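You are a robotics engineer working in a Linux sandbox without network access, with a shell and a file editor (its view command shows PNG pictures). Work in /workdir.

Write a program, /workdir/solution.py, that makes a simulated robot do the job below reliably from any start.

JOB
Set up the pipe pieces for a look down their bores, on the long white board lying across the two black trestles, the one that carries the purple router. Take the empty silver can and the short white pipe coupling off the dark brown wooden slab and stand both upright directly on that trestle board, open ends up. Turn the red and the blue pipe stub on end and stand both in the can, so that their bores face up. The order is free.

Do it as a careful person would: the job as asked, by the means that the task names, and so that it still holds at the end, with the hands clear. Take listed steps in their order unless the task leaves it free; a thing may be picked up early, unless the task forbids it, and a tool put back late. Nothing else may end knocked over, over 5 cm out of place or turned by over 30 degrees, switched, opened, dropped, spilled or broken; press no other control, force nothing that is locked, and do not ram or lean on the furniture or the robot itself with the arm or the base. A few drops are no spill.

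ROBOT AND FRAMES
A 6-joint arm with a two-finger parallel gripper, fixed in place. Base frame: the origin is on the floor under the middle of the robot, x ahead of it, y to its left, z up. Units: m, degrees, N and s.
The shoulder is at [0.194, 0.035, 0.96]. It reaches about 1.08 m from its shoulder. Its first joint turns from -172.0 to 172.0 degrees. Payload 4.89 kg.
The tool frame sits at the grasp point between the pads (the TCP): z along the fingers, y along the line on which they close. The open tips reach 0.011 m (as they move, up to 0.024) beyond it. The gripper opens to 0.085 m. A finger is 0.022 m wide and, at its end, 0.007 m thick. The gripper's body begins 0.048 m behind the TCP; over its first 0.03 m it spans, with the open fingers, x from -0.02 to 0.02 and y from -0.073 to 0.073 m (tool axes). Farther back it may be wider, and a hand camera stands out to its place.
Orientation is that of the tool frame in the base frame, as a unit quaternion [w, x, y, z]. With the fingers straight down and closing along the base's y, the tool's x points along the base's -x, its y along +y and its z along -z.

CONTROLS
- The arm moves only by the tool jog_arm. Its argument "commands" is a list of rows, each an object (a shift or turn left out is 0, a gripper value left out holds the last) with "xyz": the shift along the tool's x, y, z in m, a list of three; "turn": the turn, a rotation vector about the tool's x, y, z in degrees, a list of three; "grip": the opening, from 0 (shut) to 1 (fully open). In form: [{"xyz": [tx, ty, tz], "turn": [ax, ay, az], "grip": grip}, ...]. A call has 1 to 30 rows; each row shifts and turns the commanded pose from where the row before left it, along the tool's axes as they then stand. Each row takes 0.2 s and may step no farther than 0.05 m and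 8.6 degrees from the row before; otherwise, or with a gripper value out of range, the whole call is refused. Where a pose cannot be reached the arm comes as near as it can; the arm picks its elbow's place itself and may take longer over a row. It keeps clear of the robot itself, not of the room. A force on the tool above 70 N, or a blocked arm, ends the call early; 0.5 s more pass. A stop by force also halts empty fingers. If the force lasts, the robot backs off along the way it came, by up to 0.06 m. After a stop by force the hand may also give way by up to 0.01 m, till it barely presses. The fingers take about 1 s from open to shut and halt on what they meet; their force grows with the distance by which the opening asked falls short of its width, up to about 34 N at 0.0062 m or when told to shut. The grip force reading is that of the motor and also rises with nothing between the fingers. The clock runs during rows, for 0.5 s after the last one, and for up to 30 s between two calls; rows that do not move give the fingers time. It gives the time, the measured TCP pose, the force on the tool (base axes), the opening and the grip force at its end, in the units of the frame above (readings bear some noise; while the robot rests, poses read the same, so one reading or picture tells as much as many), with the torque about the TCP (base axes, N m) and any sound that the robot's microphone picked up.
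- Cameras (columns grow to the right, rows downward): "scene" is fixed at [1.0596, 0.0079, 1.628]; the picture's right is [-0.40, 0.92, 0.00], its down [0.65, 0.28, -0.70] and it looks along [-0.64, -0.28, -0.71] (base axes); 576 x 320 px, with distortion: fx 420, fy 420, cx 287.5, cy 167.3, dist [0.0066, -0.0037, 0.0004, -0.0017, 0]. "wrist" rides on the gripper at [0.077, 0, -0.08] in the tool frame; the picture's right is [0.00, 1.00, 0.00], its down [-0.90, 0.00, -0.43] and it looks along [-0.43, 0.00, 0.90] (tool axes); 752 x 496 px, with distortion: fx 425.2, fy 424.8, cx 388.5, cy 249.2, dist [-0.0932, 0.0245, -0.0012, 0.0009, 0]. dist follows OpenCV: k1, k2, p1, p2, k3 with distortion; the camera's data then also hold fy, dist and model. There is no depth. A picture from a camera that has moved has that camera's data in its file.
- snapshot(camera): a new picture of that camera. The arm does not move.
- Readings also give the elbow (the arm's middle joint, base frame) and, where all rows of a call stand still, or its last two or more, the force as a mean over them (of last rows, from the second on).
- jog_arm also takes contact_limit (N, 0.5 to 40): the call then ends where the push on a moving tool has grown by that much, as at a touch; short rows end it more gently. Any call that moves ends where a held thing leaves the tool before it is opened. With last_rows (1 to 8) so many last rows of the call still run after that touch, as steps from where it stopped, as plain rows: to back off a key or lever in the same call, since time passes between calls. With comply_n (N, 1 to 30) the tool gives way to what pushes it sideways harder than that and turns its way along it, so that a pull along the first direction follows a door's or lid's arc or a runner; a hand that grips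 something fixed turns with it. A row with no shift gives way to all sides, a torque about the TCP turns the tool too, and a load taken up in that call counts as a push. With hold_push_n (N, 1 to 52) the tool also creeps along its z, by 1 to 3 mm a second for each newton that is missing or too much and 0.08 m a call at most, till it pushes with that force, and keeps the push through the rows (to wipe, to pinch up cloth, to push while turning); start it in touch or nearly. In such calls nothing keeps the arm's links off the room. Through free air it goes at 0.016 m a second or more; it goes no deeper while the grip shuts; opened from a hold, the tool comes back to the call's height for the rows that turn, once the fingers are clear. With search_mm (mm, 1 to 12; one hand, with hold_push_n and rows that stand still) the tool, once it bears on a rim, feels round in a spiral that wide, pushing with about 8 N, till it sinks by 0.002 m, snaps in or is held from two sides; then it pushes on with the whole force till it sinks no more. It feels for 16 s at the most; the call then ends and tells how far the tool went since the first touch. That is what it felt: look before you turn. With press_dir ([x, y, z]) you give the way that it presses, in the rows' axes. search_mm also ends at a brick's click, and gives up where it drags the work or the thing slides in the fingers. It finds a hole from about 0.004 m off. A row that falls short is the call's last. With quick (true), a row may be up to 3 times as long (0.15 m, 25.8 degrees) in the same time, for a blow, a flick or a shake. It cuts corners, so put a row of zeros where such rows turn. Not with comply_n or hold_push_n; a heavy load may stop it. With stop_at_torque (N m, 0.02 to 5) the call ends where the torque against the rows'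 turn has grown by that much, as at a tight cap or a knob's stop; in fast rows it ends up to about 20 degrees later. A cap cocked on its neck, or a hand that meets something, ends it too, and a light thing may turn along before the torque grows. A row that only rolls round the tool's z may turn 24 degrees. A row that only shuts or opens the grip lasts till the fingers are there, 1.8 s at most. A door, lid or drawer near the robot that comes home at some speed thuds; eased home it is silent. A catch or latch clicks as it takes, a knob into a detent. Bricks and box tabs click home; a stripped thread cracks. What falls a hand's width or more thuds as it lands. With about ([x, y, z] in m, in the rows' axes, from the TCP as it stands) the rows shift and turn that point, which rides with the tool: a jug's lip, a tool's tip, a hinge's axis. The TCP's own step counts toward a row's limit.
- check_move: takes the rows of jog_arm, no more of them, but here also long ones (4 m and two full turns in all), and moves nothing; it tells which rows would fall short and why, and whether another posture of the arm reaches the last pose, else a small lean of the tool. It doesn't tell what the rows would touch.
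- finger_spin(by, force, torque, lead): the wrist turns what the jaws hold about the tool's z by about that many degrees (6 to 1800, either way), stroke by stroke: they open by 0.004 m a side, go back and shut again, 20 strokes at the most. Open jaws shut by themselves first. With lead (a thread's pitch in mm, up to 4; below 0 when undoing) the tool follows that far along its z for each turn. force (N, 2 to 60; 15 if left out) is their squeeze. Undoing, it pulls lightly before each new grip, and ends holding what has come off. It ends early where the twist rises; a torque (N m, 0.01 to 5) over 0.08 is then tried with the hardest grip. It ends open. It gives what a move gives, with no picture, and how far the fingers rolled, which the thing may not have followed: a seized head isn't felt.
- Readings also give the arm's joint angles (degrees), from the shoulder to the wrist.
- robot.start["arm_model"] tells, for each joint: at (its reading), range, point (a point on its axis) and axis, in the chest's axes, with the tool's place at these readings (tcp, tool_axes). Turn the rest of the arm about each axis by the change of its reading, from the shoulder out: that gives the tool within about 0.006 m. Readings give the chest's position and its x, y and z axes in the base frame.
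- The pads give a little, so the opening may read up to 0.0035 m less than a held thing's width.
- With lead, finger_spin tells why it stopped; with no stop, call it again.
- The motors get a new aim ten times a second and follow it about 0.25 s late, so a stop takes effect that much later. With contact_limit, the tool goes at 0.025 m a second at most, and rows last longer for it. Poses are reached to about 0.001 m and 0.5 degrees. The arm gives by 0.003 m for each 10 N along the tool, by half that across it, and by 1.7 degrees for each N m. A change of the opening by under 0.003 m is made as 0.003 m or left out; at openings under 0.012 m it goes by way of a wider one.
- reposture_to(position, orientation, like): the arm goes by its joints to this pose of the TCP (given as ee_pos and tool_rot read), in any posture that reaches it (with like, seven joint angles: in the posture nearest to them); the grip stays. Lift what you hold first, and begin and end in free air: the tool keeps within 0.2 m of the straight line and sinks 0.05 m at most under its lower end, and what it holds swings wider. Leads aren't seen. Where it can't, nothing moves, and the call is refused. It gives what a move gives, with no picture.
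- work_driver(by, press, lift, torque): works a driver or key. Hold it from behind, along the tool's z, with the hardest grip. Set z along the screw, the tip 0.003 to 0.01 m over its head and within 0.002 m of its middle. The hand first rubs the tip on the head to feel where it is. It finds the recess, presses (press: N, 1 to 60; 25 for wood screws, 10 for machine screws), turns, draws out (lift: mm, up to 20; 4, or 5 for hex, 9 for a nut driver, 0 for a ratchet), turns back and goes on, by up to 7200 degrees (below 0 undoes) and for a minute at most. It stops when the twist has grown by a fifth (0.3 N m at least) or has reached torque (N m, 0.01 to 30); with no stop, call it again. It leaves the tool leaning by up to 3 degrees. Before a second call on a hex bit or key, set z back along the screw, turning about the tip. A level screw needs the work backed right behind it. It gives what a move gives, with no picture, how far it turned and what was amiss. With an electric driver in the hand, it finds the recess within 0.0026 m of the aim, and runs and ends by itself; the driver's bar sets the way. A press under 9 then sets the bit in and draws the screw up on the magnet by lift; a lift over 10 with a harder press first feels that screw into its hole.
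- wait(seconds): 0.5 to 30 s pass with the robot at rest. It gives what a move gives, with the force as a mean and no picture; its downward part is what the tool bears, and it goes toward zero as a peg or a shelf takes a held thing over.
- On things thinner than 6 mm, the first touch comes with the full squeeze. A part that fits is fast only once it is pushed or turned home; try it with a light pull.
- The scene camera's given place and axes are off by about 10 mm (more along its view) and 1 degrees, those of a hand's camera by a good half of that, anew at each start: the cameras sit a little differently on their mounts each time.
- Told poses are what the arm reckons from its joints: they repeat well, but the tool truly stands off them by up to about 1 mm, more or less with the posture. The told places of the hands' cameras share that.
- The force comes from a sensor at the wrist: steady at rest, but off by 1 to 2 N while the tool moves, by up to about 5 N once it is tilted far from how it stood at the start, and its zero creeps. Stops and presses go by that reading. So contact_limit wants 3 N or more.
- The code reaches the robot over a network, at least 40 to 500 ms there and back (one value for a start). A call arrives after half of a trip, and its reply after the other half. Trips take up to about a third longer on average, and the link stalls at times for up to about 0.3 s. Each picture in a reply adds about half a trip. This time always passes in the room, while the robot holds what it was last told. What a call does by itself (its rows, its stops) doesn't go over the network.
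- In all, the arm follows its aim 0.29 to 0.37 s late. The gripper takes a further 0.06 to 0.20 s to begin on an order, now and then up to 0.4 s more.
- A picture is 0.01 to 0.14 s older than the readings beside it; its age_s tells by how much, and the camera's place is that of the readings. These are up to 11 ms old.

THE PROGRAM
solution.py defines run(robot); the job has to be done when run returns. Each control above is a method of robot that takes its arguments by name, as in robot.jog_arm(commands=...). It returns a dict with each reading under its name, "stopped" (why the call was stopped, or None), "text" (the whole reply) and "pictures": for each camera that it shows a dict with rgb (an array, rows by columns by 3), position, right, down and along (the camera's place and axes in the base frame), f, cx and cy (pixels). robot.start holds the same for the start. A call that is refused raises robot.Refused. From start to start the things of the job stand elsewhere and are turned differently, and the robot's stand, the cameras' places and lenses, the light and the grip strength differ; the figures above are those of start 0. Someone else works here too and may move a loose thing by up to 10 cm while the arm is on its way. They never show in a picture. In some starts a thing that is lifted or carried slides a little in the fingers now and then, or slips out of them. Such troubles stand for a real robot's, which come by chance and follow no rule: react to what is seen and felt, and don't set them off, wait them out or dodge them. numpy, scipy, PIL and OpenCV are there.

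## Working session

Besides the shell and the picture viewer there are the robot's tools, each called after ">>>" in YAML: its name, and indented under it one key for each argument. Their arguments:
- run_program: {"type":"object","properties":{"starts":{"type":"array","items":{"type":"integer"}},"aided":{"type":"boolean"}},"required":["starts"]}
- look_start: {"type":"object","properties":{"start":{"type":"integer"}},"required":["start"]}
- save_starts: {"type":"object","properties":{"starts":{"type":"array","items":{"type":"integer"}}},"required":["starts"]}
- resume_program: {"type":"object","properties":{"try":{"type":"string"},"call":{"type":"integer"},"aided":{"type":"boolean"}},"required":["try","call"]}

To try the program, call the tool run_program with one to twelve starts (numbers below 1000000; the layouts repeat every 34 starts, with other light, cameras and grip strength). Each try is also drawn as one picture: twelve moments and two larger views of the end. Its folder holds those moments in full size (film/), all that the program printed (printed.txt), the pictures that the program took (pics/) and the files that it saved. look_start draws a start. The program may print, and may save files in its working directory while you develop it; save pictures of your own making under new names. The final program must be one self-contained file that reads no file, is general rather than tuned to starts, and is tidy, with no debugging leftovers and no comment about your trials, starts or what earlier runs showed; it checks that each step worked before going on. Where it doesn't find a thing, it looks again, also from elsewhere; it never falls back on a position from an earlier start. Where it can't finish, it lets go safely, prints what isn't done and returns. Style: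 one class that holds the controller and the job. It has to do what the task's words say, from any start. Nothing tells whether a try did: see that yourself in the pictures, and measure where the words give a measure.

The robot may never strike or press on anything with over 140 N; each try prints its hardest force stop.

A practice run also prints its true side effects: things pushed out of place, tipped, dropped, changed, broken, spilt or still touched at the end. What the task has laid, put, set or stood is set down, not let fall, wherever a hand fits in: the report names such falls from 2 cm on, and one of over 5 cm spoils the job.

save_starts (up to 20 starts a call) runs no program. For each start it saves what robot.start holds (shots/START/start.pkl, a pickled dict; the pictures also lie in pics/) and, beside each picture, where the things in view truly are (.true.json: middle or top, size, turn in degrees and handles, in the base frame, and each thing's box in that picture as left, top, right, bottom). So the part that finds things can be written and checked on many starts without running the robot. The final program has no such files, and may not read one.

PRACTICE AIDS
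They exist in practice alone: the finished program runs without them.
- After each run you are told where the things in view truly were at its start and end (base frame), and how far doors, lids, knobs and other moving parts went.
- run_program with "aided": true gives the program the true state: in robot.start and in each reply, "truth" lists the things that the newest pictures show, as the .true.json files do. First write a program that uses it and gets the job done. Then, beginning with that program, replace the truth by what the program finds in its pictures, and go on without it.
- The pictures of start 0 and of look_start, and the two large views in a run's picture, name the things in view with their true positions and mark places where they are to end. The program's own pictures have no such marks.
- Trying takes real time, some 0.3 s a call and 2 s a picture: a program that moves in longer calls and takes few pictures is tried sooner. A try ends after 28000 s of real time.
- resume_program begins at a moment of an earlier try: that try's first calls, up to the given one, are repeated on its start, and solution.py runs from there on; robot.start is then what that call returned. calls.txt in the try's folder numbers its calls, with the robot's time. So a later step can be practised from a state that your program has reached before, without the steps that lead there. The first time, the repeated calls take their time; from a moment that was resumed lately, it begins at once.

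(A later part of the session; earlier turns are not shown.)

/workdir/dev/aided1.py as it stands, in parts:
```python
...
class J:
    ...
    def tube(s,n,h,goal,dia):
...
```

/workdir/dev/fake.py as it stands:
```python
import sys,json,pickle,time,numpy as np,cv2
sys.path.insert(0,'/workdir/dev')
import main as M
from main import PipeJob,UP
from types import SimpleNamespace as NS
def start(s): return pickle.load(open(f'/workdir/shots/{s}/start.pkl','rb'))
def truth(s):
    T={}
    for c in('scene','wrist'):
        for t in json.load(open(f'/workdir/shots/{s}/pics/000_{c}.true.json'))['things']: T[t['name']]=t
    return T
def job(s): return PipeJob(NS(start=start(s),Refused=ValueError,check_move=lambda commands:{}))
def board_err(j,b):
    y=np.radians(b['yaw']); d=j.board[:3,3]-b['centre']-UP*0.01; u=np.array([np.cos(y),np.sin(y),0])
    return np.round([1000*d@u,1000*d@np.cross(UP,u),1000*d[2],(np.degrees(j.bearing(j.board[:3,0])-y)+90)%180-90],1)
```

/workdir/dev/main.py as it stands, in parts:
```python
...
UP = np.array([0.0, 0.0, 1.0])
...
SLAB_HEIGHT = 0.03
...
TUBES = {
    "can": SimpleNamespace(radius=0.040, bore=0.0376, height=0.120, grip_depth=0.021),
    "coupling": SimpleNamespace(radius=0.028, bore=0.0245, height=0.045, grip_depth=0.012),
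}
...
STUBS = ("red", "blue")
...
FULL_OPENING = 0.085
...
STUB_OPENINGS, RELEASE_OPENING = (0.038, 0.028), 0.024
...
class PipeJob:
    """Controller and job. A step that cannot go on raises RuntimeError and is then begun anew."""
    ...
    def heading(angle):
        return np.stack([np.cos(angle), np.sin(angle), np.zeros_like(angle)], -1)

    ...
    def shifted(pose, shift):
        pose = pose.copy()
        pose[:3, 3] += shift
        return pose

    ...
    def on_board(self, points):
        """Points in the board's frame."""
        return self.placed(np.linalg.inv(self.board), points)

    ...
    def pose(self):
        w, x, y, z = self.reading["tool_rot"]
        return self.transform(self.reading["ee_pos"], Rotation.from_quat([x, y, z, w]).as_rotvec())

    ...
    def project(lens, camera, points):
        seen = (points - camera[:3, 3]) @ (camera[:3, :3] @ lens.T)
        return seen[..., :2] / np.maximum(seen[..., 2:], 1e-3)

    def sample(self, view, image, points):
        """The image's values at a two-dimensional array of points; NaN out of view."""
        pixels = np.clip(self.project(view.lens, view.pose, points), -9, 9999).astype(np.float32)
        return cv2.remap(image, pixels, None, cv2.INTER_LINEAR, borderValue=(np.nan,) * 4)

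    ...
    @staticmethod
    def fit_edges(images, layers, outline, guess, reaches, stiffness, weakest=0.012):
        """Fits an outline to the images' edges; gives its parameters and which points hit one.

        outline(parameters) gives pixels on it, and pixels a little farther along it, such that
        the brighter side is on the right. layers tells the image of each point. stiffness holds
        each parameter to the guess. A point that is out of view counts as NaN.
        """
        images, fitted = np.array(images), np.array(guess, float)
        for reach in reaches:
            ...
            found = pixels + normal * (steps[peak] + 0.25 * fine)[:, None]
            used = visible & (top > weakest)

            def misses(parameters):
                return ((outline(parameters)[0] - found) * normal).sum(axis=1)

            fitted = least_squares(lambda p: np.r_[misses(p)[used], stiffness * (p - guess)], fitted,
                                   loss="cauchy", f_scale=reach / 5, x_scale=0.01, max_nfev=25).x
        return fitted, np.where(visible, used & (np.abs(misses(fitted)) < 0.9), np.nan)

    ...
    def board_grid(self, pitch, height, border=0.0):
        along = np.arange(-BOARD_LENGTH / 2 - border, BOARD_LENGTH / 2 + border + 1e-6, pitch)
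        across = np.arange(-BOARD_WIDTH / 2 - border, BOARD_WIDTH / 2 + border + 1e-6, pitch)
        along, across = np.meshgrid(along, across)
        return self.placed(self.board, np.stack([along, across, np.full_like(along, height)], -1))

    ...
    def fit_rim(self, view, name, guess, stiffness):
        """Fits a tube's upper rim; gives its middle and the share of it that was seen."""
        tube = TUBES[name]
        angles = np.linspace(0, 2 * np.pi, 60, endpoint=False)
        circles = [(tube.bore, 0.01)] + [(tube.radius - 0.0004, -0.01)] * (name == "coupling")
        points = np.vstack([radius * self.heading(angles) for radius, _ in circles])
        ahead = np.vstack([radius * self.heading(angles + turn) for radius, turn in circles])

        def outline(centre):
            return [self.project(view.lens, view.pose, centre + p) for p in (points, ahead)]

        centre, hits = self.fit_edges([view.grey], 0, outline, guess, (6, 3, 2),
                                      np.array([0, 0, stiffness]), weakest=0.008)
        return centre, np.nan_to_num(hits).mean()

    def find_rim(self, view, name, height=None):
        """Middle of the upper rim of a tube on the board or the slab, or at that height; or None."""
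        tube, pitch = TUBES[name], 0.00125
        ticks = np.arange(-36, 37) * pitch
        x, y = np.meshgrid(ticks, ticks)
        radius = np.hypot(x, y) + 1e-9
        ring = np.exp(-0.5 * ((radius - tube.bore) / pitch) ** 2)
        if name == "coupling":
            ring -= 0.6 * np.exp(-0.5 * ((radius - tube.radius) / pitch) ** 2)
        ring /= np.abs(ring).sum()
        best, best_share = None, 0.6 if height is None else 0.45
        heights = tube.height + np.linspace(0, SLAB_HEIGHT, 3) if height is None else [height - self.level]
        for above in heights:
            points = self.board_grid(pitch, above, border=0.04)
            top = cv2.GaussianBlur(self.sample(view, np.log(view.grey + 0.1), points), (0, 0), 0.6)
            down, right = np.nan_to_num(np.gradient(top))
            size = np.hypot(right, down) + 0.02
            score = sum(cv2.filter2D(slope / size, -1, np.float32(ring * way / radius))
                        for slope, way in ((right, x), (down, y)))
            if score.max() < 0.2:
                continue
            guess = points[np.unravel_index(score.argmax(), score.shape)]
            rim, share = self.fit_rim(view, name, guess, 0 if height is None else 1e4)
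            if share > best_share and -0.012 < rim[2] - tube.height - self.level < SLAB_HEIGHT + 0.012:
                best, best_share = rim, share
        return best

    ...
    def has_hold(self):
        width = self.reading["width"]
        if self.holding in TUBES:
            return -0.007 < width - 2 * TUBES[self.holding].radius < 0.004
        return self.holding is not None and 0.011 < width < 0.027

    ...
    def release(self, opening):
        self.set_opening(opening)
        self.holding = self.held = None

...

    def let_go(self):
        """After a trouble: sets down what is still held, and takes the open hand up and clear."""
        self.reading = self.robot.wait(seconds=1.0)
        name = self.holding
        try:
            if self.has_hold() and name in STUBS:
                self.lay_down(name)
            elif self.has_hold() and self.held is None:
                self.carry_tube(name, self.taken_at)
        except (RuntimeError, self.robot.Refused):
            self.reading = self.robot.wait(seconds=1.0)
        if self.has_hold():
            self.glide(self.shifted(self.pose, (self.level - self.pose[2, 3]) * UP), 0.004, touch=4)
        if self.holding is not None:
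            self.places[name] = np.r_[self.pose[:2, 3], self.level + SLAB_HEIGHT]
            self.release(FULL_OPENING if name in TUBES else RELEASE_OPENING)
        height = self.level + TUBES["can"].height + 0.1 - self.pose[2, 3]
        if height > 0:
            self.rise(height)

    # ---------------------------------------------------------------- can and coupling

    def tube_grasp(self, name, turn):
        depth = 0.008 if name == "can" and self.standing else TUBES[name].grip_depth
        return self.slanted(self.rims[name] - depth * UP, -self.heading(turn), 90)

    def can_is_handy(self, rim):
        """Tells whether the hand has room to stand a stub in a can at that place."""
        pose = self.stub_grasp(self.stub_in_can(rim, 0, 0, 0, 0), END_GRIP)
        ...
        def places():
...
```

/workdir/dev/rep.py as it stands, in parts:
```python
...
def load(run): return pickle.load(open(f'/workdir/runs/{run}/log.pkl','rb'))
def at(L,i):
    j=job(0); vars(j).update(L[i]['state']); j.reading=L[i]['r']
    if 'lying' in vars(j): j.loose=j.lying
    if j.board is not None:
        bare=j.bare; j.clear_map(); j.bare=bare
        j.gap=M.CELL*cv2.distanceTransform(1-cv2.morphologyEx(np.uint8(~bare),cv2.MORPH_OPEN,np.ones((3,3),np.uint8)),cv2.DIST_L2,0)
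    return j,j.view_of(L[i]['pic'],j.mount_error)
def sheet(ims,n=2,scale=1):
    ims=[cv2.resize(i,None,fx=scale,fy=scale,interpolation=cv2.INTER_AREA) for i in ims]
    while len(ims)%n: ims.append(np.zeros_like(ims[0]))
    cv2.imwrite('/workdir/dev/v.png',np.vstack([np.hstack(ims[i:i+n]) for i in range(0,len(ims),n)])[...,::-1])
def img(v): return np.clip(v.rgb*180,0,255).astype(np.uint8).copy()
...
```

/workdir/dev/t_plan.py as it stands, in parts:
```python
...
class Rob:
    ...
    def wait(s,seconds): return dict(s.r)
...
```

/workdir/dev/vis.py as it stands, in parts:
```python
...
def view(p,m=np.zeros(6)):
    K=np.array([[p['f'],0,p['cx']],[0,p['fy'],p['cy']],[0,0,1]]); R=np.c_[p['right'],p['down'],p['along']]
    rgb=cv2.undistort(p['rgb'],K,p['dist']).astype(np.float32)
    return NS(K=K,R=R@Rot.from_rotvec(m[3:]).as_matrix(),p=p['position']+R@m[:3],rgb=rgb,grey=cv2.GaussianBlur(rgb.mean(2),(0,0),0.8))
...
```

```bash
cd /workdir; cat dev/rep.py; cat dev/trace.py; cat dev/t_up.py; ls runs | tail -30
```

```text
from fake import *
def load(run): return pickle.load(open(f'/workdir/runs/{run}/log.pkl','rb'))
def at(L,i):
    j=job(0); vars(j).update(L[i]['state']); j.reading=L[i]['r']
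    if 'lying' in vars(j): j.loose=j.lying
    if j.board is not None:
        bare=j.bare; j.clear_map(); j.bare=bare
        j.gap=M.CELL*cv2.distanceTransform(1-cv2.morphologyEx(np.uint8(~bare),cv2.MORPH_OPEN,np.ones((3,3),np.uint8)),cv2.DIST_L2,0)
    return j,j.view_of(L[i]['pic'],j.mount_error)
def sheet(ims,n=2,scale=1):
    ims=[cv2.resize(i,None,fx=scale,fy=scale,interpolation=cv2.INTER_AREA) for i in ims]
    while len(ims)%n: ims.append(np.zeros_like(ims[0]))
    cv2.imwrite('/workdir/dev/v.png',np.vstack([np.hstack(ims[i:i+n]) for i in range(0,len(ims),n)])[...,::-1])
def img(v): return np.clip(v.rgb*180,0,255).astype(np.uint8).copy()
def draw_held(j,v,im):
    S=j.pose@j.held
    for p in j.project(v.lens,v.pose,j.along(S,np.array([0,.0665,.0735,.082,.112,.126,.14]))): cv2.circle(im,tuple(p.round().astype(int)),2,(0,255,0),-1)


import pickle as _pickle
_T = open("trace.txt", "w")
_LOG = []


def _f(x):
    if isinstance(x, np.ndarray):
        return str((x[:3, 3] if x.shape == (4, 4) else x).round(4).tolist())
    if isinstance(x, (tuple, list)):
        return "(" + ",".join(map(_f, x)) + ")"
    if isinstance(x, SimpleNamespace):
        return "view"
    return "%.4f" % x if isinstance(x, float) else str(x)[:60]


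def _wrap(name):
    inner = getattr(PipeJob, name)

    def call(self, *a, **k):
        if name in ("right_tube", "move_tube", "move_stub", "lay_down", "stand_in_can", "let_go", "carry_tube"):
            print(self.reading["time"], ">>", name, _f(a), file=_T, flush=True)
        try:
            r = inner(self, *a, **k)
        except Exception as e:
            print(self.reading["time"], "!!", name, repr(e), _f(self.pose), self.reading["width"], self.reading["force"], file=_T, flush=True)
            raise
        extra = ""
        if name == "snapshot":
            _LOG.append(dict(pic=r, r={k: v for k, v in self.reading.items() if k != "pictures"},
                             state={k: _pickle.loads(_pickle.dumps(v)) for k, v in vars(self).items() if k not in ("robot", "reading", "cells", "gap", "slope")}))
            return r
        if name == "note_things":
            extra = f"#{len(_LOG) - 1} " + " ".join(n + _f(self.standing.get(n, self.places[n])) for n in sorted(r)); r_ = ""
        if name == "measure_held":
            extra = f"#{len(_LOG) - 1} top {_f(self.held)} axis {_f(self.held[:3, 2])}"
        if name in ("take", "release"):
            extra = f"w {self.reading['width']} at {_f(self.pose)}"
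        if name == "map_board":
            extra = f"{_f(self.board)} mount {_f(self.mount_error)} router {_f(self.router)}"; a = ()
        print(self.reading["time"], name, _f(a), "" if name == "note_things" else _f(r), extra, file=_T, flush=True)
        return r
    setattr(PipeJob, name, call)


for _n in ("right_tube toppled_grasp put_down snapshot note_things measure_held take release map_board move_tube move_stub lay_down stand_in_can let_go "
           "carry_tube feel_down reach_over_stub choose_place_in_can in_place").split():
    _wrap(_n)


def run(robot):
    try:
        PipeJob(robot).run()
    finally:
        _pickle.dump(_LOG, open("log.pkl", "wb"))
from rep import *
import glob
L=load('014_start608')
for i in range(15,32):
    j,v=at(L,i); j.dbg=None; f=j.find_loose_stub(v,'red')
    print(i,None if f is None else (1000*(j.along(f,.07)-[0.593,-0.151,0.879])).round(1),j.dbg and np.round([j.dbg[0],*j.dbg[2:]],2))
015_start614
015_start615
015_start616
015_start618
015_start619
015_start620
015_start621
015_start622
016_start612
016_start613
016_start614
016_start615
016_start616
016_start618
016_start619
016_start620
016_start621
016_start622
017_start608
017_start624
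017_start625
017_start626
017_start627
017_start628
017_start629
017_start630
017_start631
017_start633
017_start634
017_start635
```

```bash
cd /workdir/dev; export OMP_NUM_THREADS=1 OPENBLAS_NUM_THREADS=1; cp main.py ../solution.py; cat fake.py; head -40 ../runs/017_start625/trace.txt; cat > t_rim.py <<'E'
from rep import *
L=load('017_start625')
for i in (4,5,6,7,8,9):
    j,v=at(L,i)
    print(i,j.level,j.rims.get('can'),j.find_rim(v,'can'), j.on_board(j.rims['can']) if 'can' in j.rims else None)
    if 'can' in j.rims:
        print('   fit',j.fit_rim(v,'can',j.rims['can'],0))
    name='can';tube=M.TUBES[name];pitch=.00125
    ticks = np.arange(-36, 37) * pitch
    x, y = np.meshgrid(ticks, ticks)
    radius = np.hypot(x, y) + 1e-9
    ring = np.exp(-0.5 * ((radius - tube.bore) / pitch) ** 2); ring/=ring.sum()
    for above in tube.height+np.array([0,.015,.03,.033,.036]):
        points = j.board_grid(pitch, above, border=0.04)
        top = cv2.GaussianBlur(j.sample(v, np.log(v.grey + 0.1), points), (0, 0), 0.6)
        down, right = np.nan_to_num(np.gradient(top))
        size = np.hypot(right, down) + 0.02
        score = sum(cv2.filter2D(slope / size, -1, np.float32(ring * way / radius)) for slope, way in ((right, x), (down, y)))
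        g=points[np.unravel_index(score.argmax(), score.shape)]
        print('   ',round(above,3),round(score.max(),3),g.round(4),j.fit_rim(v,name,g,0))
E
python t_rim.py
```

```text
import sys,json,pickle,time,numpy as np,cv2
sys.path.insert(0,'/workdir/dev')
import main as M
from main import PipeJob,UP
from types import SimpleNamespace as NS
def start(s): return pickle.load(open(f'/workdir/shots/{s}/start.pkl','rb'))
def truth(s):
    T={}
    for c in('scene','wrist'):
        for t in json.load(open(f'/workdir/shots/{s}/pics/000_{c}.true.json'))['things']: T[t['name']]=t
    return T
def job(s): return PipeJob(NS(start=start(s),Refused=ValueError,check_move=lambda commands:{}))
def board_err(j,b):
    y=np.radians(b['yaw']); d=j.board[:3,3]-b['centre']-UP*0.01; u=np.array([np.cos(y),np.sin(y),0])
    return np.round([1000*d@u,1000*d@np.cross(UP,u),1000*d[2],(np.degrees(j.bearing(j.board[:3,0])-y)+90)%180-90],1)
19.1 note_things (view)  #3 blue[0.8095, -0.1503, 0.8148] coupling[0.7391, 0.2378, 0.8842] red[0.5892, 0.1087, 0.8148]
19.1 note_things (view)  #3 can[0.7048, 0.3544, 0.9552] coupling[0.7383, 0.2403, 0.8843]
19.1 note_things (view)  #3 can[0.7044, 0.3536, 0.9548]
19.1 note_things (view)  #3 
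19.1 map_board () True [0.6302, 0.468, 0.8058] mount [-0.001, 0.004, 0.0027] router [0.5726, 0.8267, 0.9308]
27.6 note_things (view)  #4 can[0.7038, 0.3532, 0.9561] coupling[0.7389, 0.2398, 0.8835]
27.6 in_place (can,0.0000) False 
27.6 >> move_tube (can)
31.2 note_things (view)  #5 coupling[0.7396, 0.2411, 0.8835]
31.2 !! move_tube RuntimeError('it is no longer where it was') [0.7037, 0.3533, 0.9951] 0.0851 [-0.4, 0.2, 0.4]
31.2 >> let_go ()
34.5 let_go () None 
37.0 note_things (view)  #6 can[0.7032, 0.3537, 0.9571] coupling[0.7386, 0.2403, 0.8845]
37.0 in_place (can,0.7000) False 
37.0 >> move_tube (can)
41.2 note_things (view)  #7 coupling[0.7398, 0.2409, 0.8827]
41.2 !! move_tube RuntimeError('it is no longer where it was') [0.7024, 0.3537, 0.9959] 0.0851 [0.1, 0.4, -0.1]
41.2 >> let_go ()
44.5 let_go () None 
47.0 note_things (view)  #8 can[0.7033, 0.3536, 0.9569] coupling[0.7386, 0.2407, 0.8839] red[0.5889, 0.1083, 0.8148]
47.0 in_place (can,-0.7000) False 
47.0 >> move_tube (can)
51.5 note_things (view)  #9 can[0.7032, 0.3535, 0.9593] coupling[0.7393, 0.2409, 0.8833]
58.2 take (can,0.0680) None w 0.0784 at [0.703, 0.354, 0.9387]
58.2 >> carry_tube (can,[0.6272, 0.4928, 0.9048])
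64.7 feel_down ([0.6272, 0.4928, 0.9048]) 0.0108 
66.0 release (0.0850) None w 0.0851 at [0.6277, 0.493, 0.9156]
68.3 carry_tube (can,[0.6272, 0.4928, 0.9048]) None 
68.3 move_tube (can) None 
70.2 note_things (view)  #10 can[0.6283, 0.4927, 0.9281] coupling[0.738, 0.2411, 0.8855]
70.2 in_place (can,-0.7000) True 
73.7 note_things (view)  #11 coupling[0.7394, 0.2403, 0.8838]
73.7 in_place (coupling,0.0000) False 
73.7 >> move_tube (coupling)
77.4 note_things (view)  #12 coupling[0.7399, 0.2408, 0.8829]
85.0 take (coupling,0.0440) None w 0.0531 at [0.7397, 0.2405, 0.8714]
85.0 >> carry_tube (coupling,[0.7467, 0.0841, 0.8388])
93.3 feel_down ([0.7467, 0.0841, 0.8388]) 0.0028 
94.6 release (0.0850) None w 0.0851 at [0.747, 0.0848, 0.8416]
97.0 carry_tube (coupling,[0.7467, 0.0841, 0.8388]) None 
4 0.805787121076253 [0.70440458 0.35364012 0.95477653] [0.7037734  0.35316418 0.95609433] [-0.12235567 -0.06007917  0.14898941]
   fit (array([0.70377341, 0.35316419, 0.95609429]), np.float64(1.0))
    0.12 0.407 [0.7199 0.2446 0.9258] (array([0.73484624, 0.23873495, 0.87616324]), np.float64(0.36666666666666664))
    0.135 0.724 [0.7079 0.3552 0.9408] (array([0.7037734 , 0.35316418, 0.95609433]), np.float64(1.0))
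    0.15 0.728 [0.7043 0.3535 0.9558] (array([0.70377341, 0.35316419, 0.95609429]), np.float64(1.0))
    0.153 0.616 [0.7031 0.3533 0.9588] (array([0.70377341, 0.35316419, 0.95609429]), np.float64(1.0))
    0.156 0.48 [0.7031 0.3533 0.9618] (array([0.70377342, 0.35316419, 0.95609429]), np.float64(1.0))
5 0.805787121076253 [0.7037734  0.35316418 0.95609433] None [-0.12275301 -0.05939577  0.15030721]
   fit (array([0.70378035, 0.35401816, 0.95761755]), np.float64(0.7833333333333333))
    0.12 0.36 [0.6683 0.3391 0.9258] (array([0.66909724, 0.33926698, 0.92249193]), np.float64(0.2))
    0.135 0.475 [0.717  0.3638 0.9408] (array([0.70515385, 0.35458697, 0.95762912]), np.float64(0.5333333333333333))
    0.15 0.856 [0.7054 0.3549 0.9558] (array([0.70357797, 0.35360661, 0.95939272]), np.float64(0.5833333333333334))
    0.153 0.736 [0.7042 0.3547 0.9588] (array([0.70378037, 0.35401822, 0.95761724]), np.float64(0.7833333333333333))
    0.156 0.441 [0.7031 0.3533 0.9618] (array([0.70357803, 0.35360646, 0.95939275]), np.float64(0.5833333333333334))
6 0.805787121076253 [0.7037734  0.35316418 0.95609433] [0.70317872 0.353676   0.95705392] [-0.12275301 -0.05939577  0.15030721]
   fit (array([0.70317873, 0.35367601, 0.9570539 ]), np.float64(1.0))
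    0.12 0.378 [0.6837 0.2843 0.9258] (array([0.68820904, 0.28480077, 0.91890957]), np.float64(0.13333333333333333))
    0.135 0.694 [0.705  0.3586 0.9408] (array([0.70317872, 0.353676  , 0.95705392]), np.float64(1.0))
    0.15 0.753 [0.703  0.3546 0.9558] (array([0.70317873, 0.35367601, 0.9570539 ]), np.float64(1.0))
    0.153 0.673 [0.703  0.3546 0.9588] (array([0.70317873, 0.35367601, 0.9570539 ]), np.float64(1.0))
    0.156 0.599 [0.7031 0.3533 0.9618] (array([0.70317873, 0.35367601, 0.9570539 ]), np.float64(1.0))
7 0.805787121076253 [0.70317872 0.353676   0.95705392] None [-0.12217397 -0.05886633  0.1512668 ]
   fit (array([0.70399543, 0.35381251, 0.9569248 ]), np.float64(0.8))
    0.12 0.372 [0.6682 0.3403 0.9258] (array([0.66837252, 0.33929905, 0.9237967 ]), np.float64(0.2))
    0.135 0.485 [0.7171 0.3626 0.9408] (array([0.70516242, 0.35412268, 0.95720126]), np.float64(0.55))
    0.15 0.841 [0.7054 0.3549 0.9558] (array([0.70371977, 0.3534143 , 0.9587581 ]), np.float64(0.5833333333333334))
    0.153 0.68 [0.7043 0.3535 0.9588] (array([0.70371974, 0.35341429, 0.95875811]), np.float64(0.5833333333333334))
    0.156 0.361 [0.7031 0.3533 0.9618] (array([0.7037196 , 0.35341408, 0.95875833]), np.float64(0.5833333333333334))
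8 0.805787121076253 [0.70317872 0.353676   0.95705392] [0.70328977 0.35355616 0.95690755] [-0.12217397 -0.05886633  0.1512668 ]
   fit (array([0.70328975, 0.35355617, 0.95690757]), np.float64(1.0))
    0.12 0.393 [0.7184 0.257  0.9258] (array([0.7332168 , 0.24788595, 0.88629902]), np.float64(0.25))
    0.135 0.738 [0.7082 0.3527 0.9408] (array([0.70328977, 0.35355616, 0.95690755]), np.float64(1.0))
    0.15 0.71 [0.7043 0.3535 0.9558] (array([0.70328977, 0.35355615, 0.95690754]), np.float64(1.0))
    0.153 0.603 [0.7031 0.3533 0.9588] (array([0.70328979, 0.35355615, 0.95690752]), np.float64(1.0))
    0.156 0.44 [0.7031 0.3533 0.9618] (array([0.7032898 , 0.35355614, 0.95690751]), np.float64(1.0))
9 0.805787121076253 [0.70328977 0.35355616 0.95690755] [0.70318949 0.35345905 0.9593438 ] [-0.12230619 -0.0589623   0.15112042]
   fit (array([0.70318958, 0.3534592 , 0.95934362]), np.float64(0.6166666666666667))
    0.12 0.369 [0.668  0.3416 0.9258] (array([0.66912725, 0.34004027, 0.92071019]), np.float64(0.16666666666666666))
    0.135 0.485 [0.7183 0.3627 0.9408] (array([0.70567675, 0.35461567, 0.95662111]), np.float64(0.5333333333333333))
    0.15 0.852 [0.7054 0.3549 0.9558] (array([0.70318949, 0.35345905, 0.9593438 ]), np.float64(0.6166666666666667))
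    0.153 0.721 [0.7042 0.3547 0.9588] (array([0.70318949, 0.35345879, 0.95934383]), np.float64(0.6166666666666667))
    0.156 0.43 [0.7031 0.3533 0.9618] (array([0.70318952, 0.35345893, 0.95934376]), np.float64(0.6166666666666667))
```

```bash
cd /workdir/dev; export OMP_NUM_THREADS=1 OPENBLAS_NUM_THREADS=1; cat > t_rim2.py <<'E'
from rep import *
L=load('017_start625')
j,v=at(L,5)
im=img(v); c=np.array([0.70357797, 0.35360661, 0.95939272]); c2=np.array([0.70378035, 0.35401816, 0.95761755])
S=3
im=cv2.resize(im,None,fx=S,fy=S,interpolation=cv2.INTER_CUBIC)
a=np.linspace(0,2*np.pi,60,endpoint=False)
for cc,col in((c,(255,0,0)),(c2,(0,200,0))):
    P=j.project(v.lens,v.pose,cc+0.0376*j.heading(a))
    for p in P: cv2.circle(im,tuple(((p+.5)*S-.5).round().astype(int)),1,col,-1)
lo=(P.min(0)*S-60).astype(int); hi=(P.max(0)*S+60).astype(int)
sheet([im[lo[1]:hi[1],lo[0]:hi[0]]],1)
E
python t_rim2.py; tail -15 ../runs/017_start625/printed.txt; cat ../shots/13/pics/000_scene.true.json | python -c "
import json,sys
for t in json.load(sys.stdin)['things']:
    if 'can' in t['name']: print(t)"
```

```text
can: it is no longer where it was
can: it is no longer where it was
red: the held thing left the tool
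Done: can and coupling stand on the board, and both stubs stand in the can.
{'name': 'stir stick can', 'centre': [0.703, 0.355, 0.899], 'size': [0.08, 0.08, 0.12], 'yaw': 180.0, 'tilt': 0, 'foot_top_z': [0.839, 0.959], 'box': [357, 187, 397, 243]}
```

View /workdir/dev/v.png

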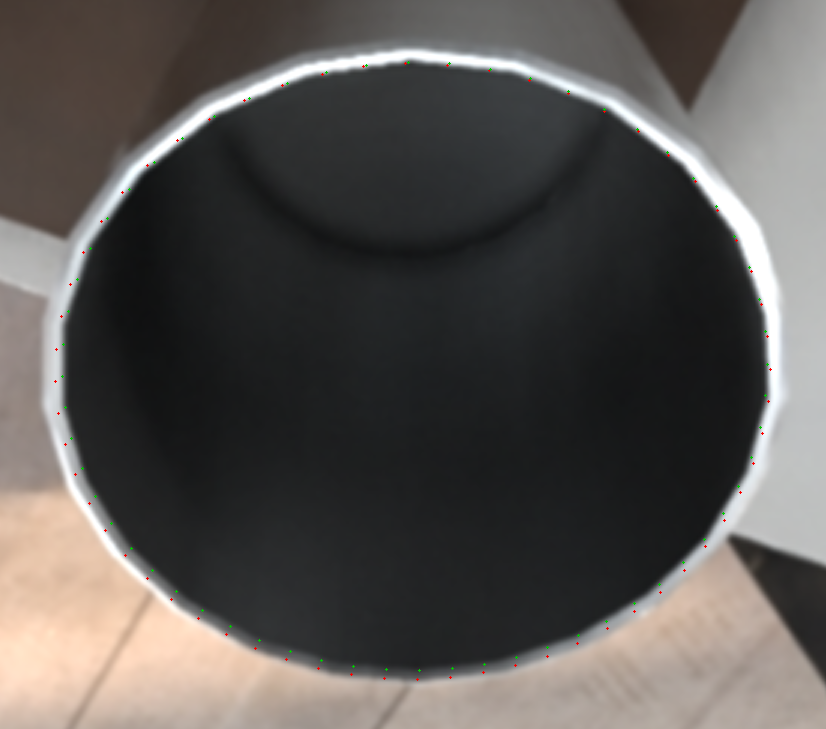

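```bash
cd /workdir/dev; cp main.py main_v3.py; python - <<'E'
s=open('main.py').read()
def rep(a,b):
    global s
    assert s.count(a)==1,(s.count(a),a)
    s=s.replace(a,b)
rep("def fit_edges(images, layers, outline, guess, reaches, stiffness, weakest=0.012):","def fit_edges(images, layers, outline, guess, reaches, stiffness, weakest=0.012, slack=0.9):")
rep("used & (np.abs(misses(fitted)) < 0.9), np.nan)","used & (np.abs(misses(fitted)) < slack), np.nan)")
rep("""        centre, hits = self.fit_edges([view.grey], 0, outline, guess, (6, 3, 2),
                                      np.array([0, 0, stiffness]), weakest=0.008)
""","""        slack = max(0.9, 0.0006 * view.lens[0, 0] / np.linalg.norm(guess - view.pose[:3, 3]))
        centre, hits = self.fit_edges([view.grey], 0, outline, guess, (6, 3, 2),
                                      np.array([0, 0, stiffness]), weakest=0.008, slack=slack)
""")
open('main.py','w').write(s)
E
cat > t_rim3.py <<'E'
from rep import *
import glob,os
runs=sorted(os.path.basename(os.path.dirname(p)) for p in glob.glob('/workdir/runs/01[3457]*/log.pkl'))[int(sys.argv[1])::2]
orig=PipeJob.fit_rim
for run in runs:
    L=load(run); out=[]
    for i in range(4,len(L)):
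        if 'pic' not in L[i] or L[i]['state']['board'] is None: continue
        j,v=at(L,i)
        if v.pose[2,3]-j.level>0.305: continue
        for name in M.TUBES:
            rec=[]
            def fr(self,view,n,g,st):
                r=orig(self,view,n,g,st); rec.append(r); return r
            PipeJob.fit_rim=fr
            j.find_rim(v,name)
            rec=[r for r in rec if -0.012<r[0][2]-M.TUBES[name].height-j.level<0.042]
            if rec:
                r=max(rec,key=lambda r:r[1]); k=j.rims.get(name)
                d=999 if k is None else 1000*np.linalg.norm((r[0]-k)[:2])
                if r[1]>0.4: out.append(f"{i}{name[:3]}:{r[1]:.2f}"+(f"(d{d:.0f})" if d>3 else ""))
    print(run,' '.join(out),flush=True)
E
export OMP_NUM_THREADS=1 OPENBLAS_NUM_THREADS=1; (timeout 500 python t_rim3.py 0 > r0.txt 2>&1 & timeout 500 python t_rim3.py 1 > r1.txt 2>&1; wait); cat r0.txt r1.txt | cut -c1-260
```

```text
013_start281 5can:0.83 5cou:0.89 8cou:0.99 15can:0.87 23can:0.83
013_start287 5can:0.78 5cou:0.75 8cou:0.97 11can:0.42(d488) 11cou:0.80 12cou:0.75 13can:0.88 17cou:0.53 19can:0.85 20can:0.43
013_start290 5can:0.87 5cou:0.97 8can:0.47(d224) 8cou:0.98 13can:0.87 21can:0.83 22can:0.42
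013_start292 5can:0.87 5cou:0.93 8can:0.42(d237) 8cou:0.99 11can:0.47(d589) 13can:0.90 17cou:0.89 18cou:0.97
013_start294 5can:0.87 5cou:0.93 8can:0.42(d243) 8cou:0.97 15can:0.85
013_start297 5can:0.75 5cou:0.87 8cou:0.98 13can:0.83
014_start600 5can:0.88 5cou:0.95 7can:0.92 7cou:0.96 10cou:1.00 17can:0.85 25can:0.82
014_start602 5can:0.87 5cou:0.65 8cou:0.99 12cou:0.57 13can:0.87
014_start604 5can:0.88 5cou:0.68 8cou:0.93 15can:0.87 23can:0.83 23cou:0.49(d7)
014_start606 5can:0.92 5cou:0.98 8cou:1.00 11cou:0.72 13cou:0.86 14cou:0.55 15can:0.85 21can:0.78
014_start608 5can:0.83 5cou:0.46 8cou:0.94 55can:0.90
014_start610 5can:0.88 5cou:0.89 8can:0.55(d234) 8cou:0.97 14can:0.45(d318) 15can:0.83 25can:0.43(d316) 26can:0.77
015_start612 9can:0.80 9cou:0.83
015_start614 5can:0.88 5cou:0.92
015_start616 5can:0.80 5cou:0.88
015_start619 5can:0.90 5cou:0.91 8can:0.47(d233) 8cou:0.90(d78) 9cou:0.98
015_start621 5can:0.88 5cou:0.94 8cou:0.99
017_start608 5can:1.00 5cou:0.49 8cou:0.95 20can:0.87 28can:0.78
017_start625 5can:0.77 5cou:0.97 7can:0.77 7cou:0.95 9can:0.77 9cou:0.95 12cou:0.93 16cou:0.78 18can:0.95 19can:1.00 20can:0.87
017_start627 5can:0.88 5cou:0.93 8cou:0.98 11cou:0.87 12cou:0.87 13can:0.85 19cou:0.77(d4) 22can:0.72
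017_start629 5can:0.93 5cou:0.99 8can:0.42(d220) 8cou:0.90(d54) 9can:0.43(d195) 9cou:0.98 14can:0.85
017_start631 5can:0.93 5cou:0.73 8cou:0.97 13can:0.85 19cou:0.88 20cou:0.93 26can:0.75
017_start634 5can:0.83 5cou:0.89 8can:0.62(d252) 8cou:0.92(d79) 9can:0.53(d215) 9cou:0.98 16can:0.88
013_start286 5can:0.88 5cou:0.88 8can:0.42(d247) 8cou:0.88(d52) 9cou:0.98 16can:0.87 22can:0.90
013_start288 5can:0.83 5cou:0.74 8can:0.45(d234) 8cou:0.98 15can:0.88 19can:0.42(d511) 21can:0.78
013_start291 5can:0.82 5cou:0.71 8cou:0.88(d60) 9can:0.42(d219) 9cou:0.97 14can:0.87 20cou:0.81 21cou:0.84 22can:0.78
013_start293 5can:0.87 5cou:0.88 8cou:0.98 13can:0.85 19can:0.80
013_start296 5can:0.85 5cou:0.72 8cou:0.95 12cou:0.42 13can:0.87 14can:0.43(d105) 19can:0.78
013_start298 5can:0.83 5cou:0.62 8cou:0.93(d68) 9cou:0.99 16can:0.87 24can:0.83
014_start601 5can:0.83 5cou:0.87 7can:0.83 7cou:0.87 10can:0.42(d242) 10cou:0.98 13can:0.43(d434) 15can:0.88 21can:0.82
014_start603 5can:0.83 5cou:0.88 8can:0.47(d238) 8cou:0.99(d63) 9can:0.42(d206) 9cou:0.98(d19) 10can:0.52(d194) 10cou:0.97 12can:0.48(d194) 12cou:0.98 17can:0.83
014_start605 5can:0.88 5cou:0.97(d4) 8can:0.42(d222) 8cou:0.99(d34) 9can:0.42(d205) 9cou:0.99 16can:0.77 22can:0.78
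014_start607 5can:0.95 5cou:0.73 8cou:0.95(d50) 9cou:0.97 15cou:0.44 19can:0.83 27can:0.83(d3)
014_start609 5can:0.87 5cou:0.93 8can:0.52(d217) 8cou:1.00 15can:0.85 25cou:0.60 29can:0.88
014_start611 5can:1.00 5cou:0.78 8cou:0.99 15can:0.85 23can:0.88
015_start613 5can:0.87 5cou:0.89
015_start615 5can:0.92 5cou:0.90
015_start618 5can:0.82 5cou:0.91 8cou:0.95
015_start620 5can:0.88 5cou:0.85 8can:0.53(d248) 8cou:0.90(d64) 9can:0.48(d184) 9cou:0.98
015_start622 5can:0.82 5cou:0.91 8cou:0.97
017_start624 5can:0.87 5cou:0.85 8cou:0.69 11cou:0.53 12cou:0.91 16cou:0.62 17cou:0.80 18can:0.92 24can:0.87
017_start626 5can:0.97 5cou:0.69 8cou:0.96 65can:0.82 65cou:0.53(d3)
017_start628 5can:0.83 5cou:0.72 8can:0.42(d229) 8cou:0.99 15can:0.87 20can:0.68
017_start630 5can:0.90 5cou:0.97 8cou:1.00 13can:0.87 26can:0.80
017_start633 5can:0.97 5cou:0.92 8can:0.45(d239) 8cou:0.99 13can:0.87
017_start635 5can:0.90 5cou:0.88 8cou:0.99 13can:0.88 19can:0.80
```

```bash
cd /workdir/dev; cat > t_rim4.py <<'E'
from rep import *
import re
txt=open('r0.txt').read()+open('r1.txt').read()
orig=PipeJob.fit_rim
lines=txt.splitlines()[int(sys.argv[1])::2]
for line in lines:
    run,*items=line.split(); L=None
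    for it in items:
        m=re.match(r'(\d+)(can|cou):([\d.]+)(\(d(\d+)\))?',it); i=int(m[1]); sh=float(m[3]); false=m[2]=='can' and m[5] and int(m[5])>100
        if m[2]!='can' or not((false and sh>=0.47) or (not false and sh<0.79 and sh>0.5)): continue
        L=L or load(run); j,v=at(L,i); name='can'; tube=M.TUBES[name]; pitch=.00125
        ticks = np.arange(-36, 37) * pitch; x, y = np.meshgrid(ticks, ticks); radius = np.hypot(x, y) + 1e-9
        ring = np.exp(-0.5 * ((radius - tube.bore) / pitch) ** 2); ring/=ring.sum(); res=[]
        for above in tube.height+np.array([0,.015,.03]):
            points = j.board_grid(pitch, above, border=0.04)
            top = cv2.GaussianBlur(j.sample(v, np.log(v.grey + 0.1), points), (0, 0), 0.6)
            down, right = np.nan_to_num(np.gradient(top)); size = np.hypot(right, down) + 0.02
            score = sum(cv2.filter2D(slope / size, -1, np.float32(ring * way / radius)) for slope, way in ((right, x), (down, y)))
            g=points[np.unravel_index(score.argmax(), score.shape)]; r=j.fit_rim(v,name,g,0)
            res.append((round(r[1],2),round(float(score.max()),2),round(np.linalg.norm(r[0]-v.pose[:3,3]),3)))
        print('FALSE' if false else 'true ',run,i,j.holding,[float(x) for x in max(res)])
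E
export OMP_NUM_THREADS=1 OPENBLAS_NUM_THREADS=1; (python t_rim4.py 0 > q0.txt 2>&1 & python t_rim4.py 1 > q1.txt 2>&1; wait); cat q0.txt q1.txt | sort
```

```text
FALSE 013_start290 8 None [0.47, 0.35, 0.091]
FALSE 013_start292 11 None [0.47, 0.21, 0.091]
FALSE 014_start603 10 None [0.52, 0.39, 0.097]
FALSE 014_start603 12 None [0.48, 0.4, 0.097]
FALSE 014_start603 8 None [0.47, 0.41, 0.088]
FALSE 014_start609 8 None [0.52, 0.28, 0.082]
FALSE 014_start610 8 None [0.55, 0.23, 0.074]
FALSE 015_start619 8 None [0.47, 0.35, 0.092]
FALSE 015_start620 8 None [0.53, 0.35, 0.074]
FALSE 015_start620 9 None [0.48, 0.26, 0.069]
FALSE 017_start634 8 None [0.62, 0.36, 0.09]
FALSE 017_start634 9 None [0.53, 0.27, 0.077]
true  013_start287 5 None [0.78, 0.79, 0.145]
true  013_start288 21 blue [0.78, 0.69, 0.279]
true  013_start291 22 blue [0.78, 0.68, 0.276]
true  013_start296 19 blue [0.78, 0.67, 0.271]
true  013_start297 5 None [0.75, 0.78, 0.144]
true  014_start605 16 red [0.77, 0.73, 0.223]
true  014_start605 22 blue [0.78, 0.67, 0.267]
true  014_start606 21 blue [0.78, 0.66, 0.273]
true  014_start610 26 blue [0.77, 0.72, 0.272]
true  017_start608 28 blue [0.78, 0.7, 0.278]
true  017_start625 5 None [0.77, 0.86, 0.136]
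true  017_start625 7 None [0.77, 0.84, 0.137]
true  017_start625 9 None [0.77, 0.85, 0.136]
true  017_start627 22 blue [0.72, 0.49, 0.283]
true  017_start628 20 blue [0.68, 0.62, 0.289]
true  017_start631 26 blue [0.75, 0.65, 0.273]
```

```bash
cd /workdir/runs; for r in 629 626 634 633; do echo == $r; cat 017_start$r/printed.txt | cut -c1-200; done; tail -22 017_start629/trace.txt | cut -c1-230; cat ../dev/inject3.py
```

```text
== 629
blue: the held thing left the tool
blue: a finger met something on the way down
blue: a finger met something on the way down
blue: a finger met something on the way down
Stopped: stopped in row 3: the held thing left the tool; the commanded pose is now the measured one
Not done: the blue stub does not stand in the can.
== 626
red: the held thing left the tool
red: it is not found
red: it is not found
red: it is not found
red: it is not found
red: it is not found
red: it is not found
red: it is not found
red: it is not found
red: it is not found
red: it is not found
red: it is not found
red: it is not found
Not done: the red stub does not stand in the can.
== 634
blue: the held thing left the tool
blue: it is not found
blue: it is not found
blue: it is not found
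blue: it is not found
blue: it is not found
blue: it is not found
blue: it is not found
blue: it is not found
blue: it is not found
blue: it is not found
blue: it is not found
blue: it is not found
Not done: the blue stub does not stand in the can.
== 633
blue: the held thing left the tool
blue: the hand cannot get at it
blue: the hand cannot get at it
blue: the hand cannot get at it
blue: the hand cannot get at it
blue: the hand cannot get at it
blue: the hand cannot get at it
blue: the hand cannot get at it
blue: the hand cannot get at it
blue: the hand cannot get at it
blue: the hand cannot get at it
blue: the hand cannot get at it
Not done: the blue stub does not stand in the can.
291.4 feel_down ([0.6512, -0.1809, 0.8323]) 0.0426 
291.4 !! move_stub RuntimeError('a finger met something on the way down') [0.6513, -0.1816, 0.8749] 0.0365 [-0.1, 0.4, 7.7]
291.4 >> let_go ()
296.1 let_go () None 
298.2 note_things (view)  #26 blue[0.674, -0.2234, 0.8158]
298.2 in_place (blue,-0.7000) False 
298.2 >> move_stub (blue)
303.9 reach_over_stub (blue) ((0.1190,90,1),0.0380) 
303.9 note_things (view)  #27 
308.7 feel_down ([0.6502, -0.1806, 0.8323]) 0.0409 
308.7 !! move_stub RuntimeError('a finger met something on the way down') [0.6509, -0.1807, 0.8732] 0.0387 [0.5, -0.1, 3.7]
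308.7 >> let_go ()
313.6 let_go () None 
316.9 note_things (view)  #28 blue[0.6738, -0.2232, 0.8158]
316.9 in_place (blue,0.0000) False 
316.9 >> move_stub (blue)
323.5 reach_over_stub (blue) ((0.1190,90,1),0.0380) 
323.5 note_things (view)  #29 
328.2 feel_down ([0.6502, -0.1803, 0.8323]) 0.0419 
328.2 !! move_stub RuntimeError('a finger met something on the way down') [0.6506, -0.1808, 0.8742] 0.0371 [-0.2, 0.1, 6.7]
328.2 >> let_go ()
331.7 !! let_go RuntimeError('stopped in row 3: the held thing left the tool; the commanded pose is now the measured one') [0.6508, -0.1809, 0.9158] 0.0381 [0.7, -0.1, -0.3]


import os as _os, re as _re, inspect as _inspect
_N = int((_re.findall(r"start(\d+)", _os.getcwd()) or [0])[-1])
_FAULTS = [("red", "travel", 0.75), ("red", "travel", 0.85), ("red", "travel", 1.0), ("red", "over", 0.3), ("red", "over", 0.5), ("blue", "travel", 0.6),
           ("blue", "travel", 0.75), ("blue", "travel", 0.85), ("red", "travel", 0.7), ("blue", "travel", 1.0), ("blue", "over", 0.3), ("blue", "over", 0.55)]
_fault = [_FAULTS[_N % 12]]
_follow = PipeJob.follow


def _faulty(self, poses, touch=None):
    if _fault and self.holding == _fault[0][0] and poses:
        name, phase, share = _fault[0]
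        stack = [f.function for f in _inspect.stack()]
        flat = np.linalg.norm((poses[-1] - self.pose)[:2, 3])
        hit = {"carry": "carry_tube" in stack and flat > 0.03, "lift": "rise" in stack,
               "travel": "line_up" in stack and flat > 0.1, "over": "line_up" in stack and flat < 0.1}[phase]
        if hit:
            _fault.pop()
            _follow(self, poses[:max(1, round(share * len(poses)))], touch)
            w = self.reading["width"]
            self.set_opening(min(w + 0.009, 0.085))
            self.robot.wait(seconds=0.7)
            self.set_opening(w - 0.012 if name in TUBES else 0.0)
            print(self.reading["time"], "INJECTED", name, phase, share, _f(self.pose), file=_T, flush=True)
            raise RuntimeError("the held thing left the tool")
    return _follow(self, poses, touch)


PipeJob.follow = _faulty
```

```bash
cd /workdir/dev; python - <<'E'
s=open('main.py').read()
def rep(a,b):
    global s
    assert s.count(a)==1,(s.count(a),a)
    s=s.replace(a,b)
rep("""            if share > best_share and -0.012 < rim[2] - tube.height - self.level < SLAB_HEIGHT + 0.012:
                best, best_share = rim, share
""","""            if (share > best_share and np.linalg.norm(rim - view.pose[:3, 3]) > 0.11
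                    and -0.012 < rim[2] - tube.height - self.level < SLAB_HEIGHT + 0.012):
                best, best_share = rim, share
""")
a=s.index("    def let_go(self):"); b=s.index("    # ---------------------------------------------------------------- can and coupling")
s=s[:a]+'''    def attempt(self, step, *arguments):
        """Makes a step whose failure is no reason to stop."""
        try:
            step(*arguments)
        except (RuntimeError, self.robot.Refused):
            self.reading = self.robot.wait(seconds=1.0)

    def let_go(self):
        """After a trouble: sets down what is still held, and takes the open hand up and clear."""
        self.reading = self.robot.wait(seconds=1.0)
        name = self.holding
        if self.has_hold() and name in STUBS:
            self.attempt(self.lay_down, name)
        elif self.has_hold() and self.held is None:
            self.attempt(self.carry_tube, name, self.taken_at)
        if self.has_hold():
            self.attempt(self.glide, self.shifted(self.pose, (self.level - self.pose[2, 3]) * UP), 0.004, 4)
        if self.holding is not None:
            self.places[name] = np.r_[self.pose[:2, 3], self.level + SLAB_HEIGHT]
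            self.release(FULL_OPENING if name in TUBES else RELEASE_OPENING)
        for _ in range(2):
            height = self.level + TUBES["can"].height + 0.1 - self.pose[2, 3]
            if height > 0.005:
                self.attempt(self.rise, height)

'''+s[b:]
open('main.py','w').write(s)
E
for r in 626 634 633; do grep -n -A14 INJECTED ../runs/017_start$r/trace.txt | cut -c1-200; ls ../runs/017_start$r; done; cat > t_up2.py <<'E'
from rep import *
ims=[]
for run,ids in (('017_start626',(14,15,16)),('017_start634',(24,25,26)),('017_start633',(20,21,22))):
    L=load(run)
    k=[i for i in range(len(L)) if L[i]['state']['holding']][-1] if run!='017_start626' else max(i for i in range(20) if L[i]['state']['holding'])
    print(run,k,len(L))
    for i in range(k+1,k+4):
        j,v=at(L,i); ims.append(img(v))
sheet(ims,3,0.7)
E
export OMP_NUM_THREADS=1 OPENBLAS_NUM_THREADS=1; python t_up2.py
```

```text
53:151.9 INJECTED red travel 1.0 [0.5537, -0.0518, 1.0747]
54-151.9 !! stand_in_can RuntimeError('the held thing left the tool') [0.5537, -0.0518, 1.0747] 0.0 [0.0, -1.5, 0.7]
55-151.9 !! move_stub RuntimeError('the held thing left the tool') [0.5537, -0.0518, 1.0747] 0.0 [0.0, -1.5, 0.7]
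56-151.9 >> let_go ()
57-155.0 release (0.0240) None w 0.024 at [0.5537, -0.0518, 1.0747]
58-155.0 let_go () None 
59-158.9 note_things (view)  #15 can[0.6235, -0.0579, 0.9276]
60-162.3 note_things (view)  #16 can[0.6243, -0.0571, 0.9264] coupling[0.5873, -0.3326, 0.8531]
61-165.7 note_things (view)  #17 can[0.6243, -0.056, 0.9271] coupling[0.5889, -0.3335, 0.8489]
62-171.4 note_things (view)  #18 
63-175.2 note_things (view)  #19 can[0.6234, -0.0595, 0.9274]
64-178.8 note_things (view)  #20 blue[0.7888, -0.5189, 0.8165] can[0.6223, -0.0559, 0.9249] coupling[0.5855, -0.3342, 0.8553] red[0.5658, -0.0591, 0.872]
65-182.2 note_things (view)  #21 can[0.6236, -0.0582, 0.9271]
66-185.5 note_things (view)  #22 can[0.6237, -0.0567, 0.9263] coupling[0.5868, -0.3323, 0.8529]
67-188.8 note_things (view)  #23 can[0.6242, -0.0557, 0.9267]
calls.txt
film
film.png
log.pkl
pics
printed.txt
solution.py
trace.txt
88:288.9 INJECTED blue over 0.3 [0.615, 0.0413, 1.1199]
89-288.9 !! stand_in_can RuntimeError('the held thing left the tool') [0.615, 0.0413, 1.1199] 0.0 [-0.5, -0.9, -0.7]
90-288.9 !! move_stub RuntimeError('the held thing left the tool') [0.615, 0.0413, 1.1199] 0.0 [-0.5, -0.9, -0.7]
91-288.9 >> let_go ()
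92-292.7 release (0.0240) None w 0.024 at [0.615, 0.0413, 1.1198]
93-292.7 let_go () None 
94-296.8 note_things (view)  #25 can[0.6771, 0.0452, 0.9299] red[-0.0015, -0.008, 0.0]
95-300.8 note_things (view)  #26 coupling[0.6359, -0.2008, 0.8547]
96-304.8 note_things (view)  #27 can[0.6764, 0.0456, 0.9296] coupling[0.6355, -0.2002, 0.8542] red[-0.002, 0.0095, 0.0]
97-311.0 note_things (view)  #28 
98-315.6 note_things (view)  #29 can[0.6774, 0.0456, 0.9305] red[0.0195, 0.002, 0.0]
99-319.7 note_things (view)  #30 blue[0.6273, 0.0246, 0.9075] can[0.6776, 0.0455, 0.9281] coupling[0.6359, -0.2021, 0.8571]
100-323.3 note_things (view)  #31 can[0.6776, 0.045, 0.9296] red[0.0185, 0.0025, 0.0]
101-327.5 note_things (view)  #32 can[0.6766, 0.0452, 0.9298] coupling[0.6355, -0.2007, 0.855] red[0.0185, 0.0025, 0.0]
102-331.4 note_things (view)  #33 can[0.6761, 0.0457, 0.9301] coupling[0.635, -0.1996, 0.8552] red[0.0185, 0.002, 0.0]
calls.txt
film
film.png
log.pkl
pics
printed.txt
solution.py
trace.txt
59:192.6 INJECTED blue travel 1.0 [0.5244, 0.0375, 1.1013]
60-192.6 !! stand_in_can RuntimeError('the held thing left the tool') [0.5244, 0.0375, 1.1013] 0.0 [-1.1, 1.0, 0.5]
61-192.6 !! move_stub RuntimeError('the held thing left the tool') [0.5244, 0.0375, 1.1013] 0.0 [-1.1, 1.0, 0.5]
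62-192.6 >> let_go ()
63-196.0 release (0.0240) None w 0.0241 at [0.5244, 0.0375, 1.1013]
64-196.0 let_go () None 
65-200.3 note_things (view)  #19 blue[0.5417, 0.0373, 0.8772]
66-200.3 in_place (blue,0.7000) False 
67-200.3 >> move_stub (blue)
68-200.3 !! reach_over_stub RuntimeError('the hand cannot get at it') [0.5129, 0.0262, 1.0768] 0.0241 [0.9, 0.8, 1.0]
69-200.3 !! move_stub RuntimeError('the hand cannot get at it') [0.5129, 0.0262, 1.0768] 0.0241 [0.9, 0.8, 1.0]
70-200.3 >> let_go ()
71-203.8 let_go () None 
72-208.1 note_things (view)  #20 blue[0.5415, 0.0379, 0.8772] can[0.6246, 0.0431, 0.9288] coupling[0.5804, -0.1727, 0.8548] red[0.014, 0.006, 0.0]
73-208.1 in_place (blue,-0.7000) False 
calls.txt
film
film.png
log.pkl
pics
printed.txt
solution.py
trace.txt
017_start626 14 135
017_start634 24 121
017_start633 18 39
```

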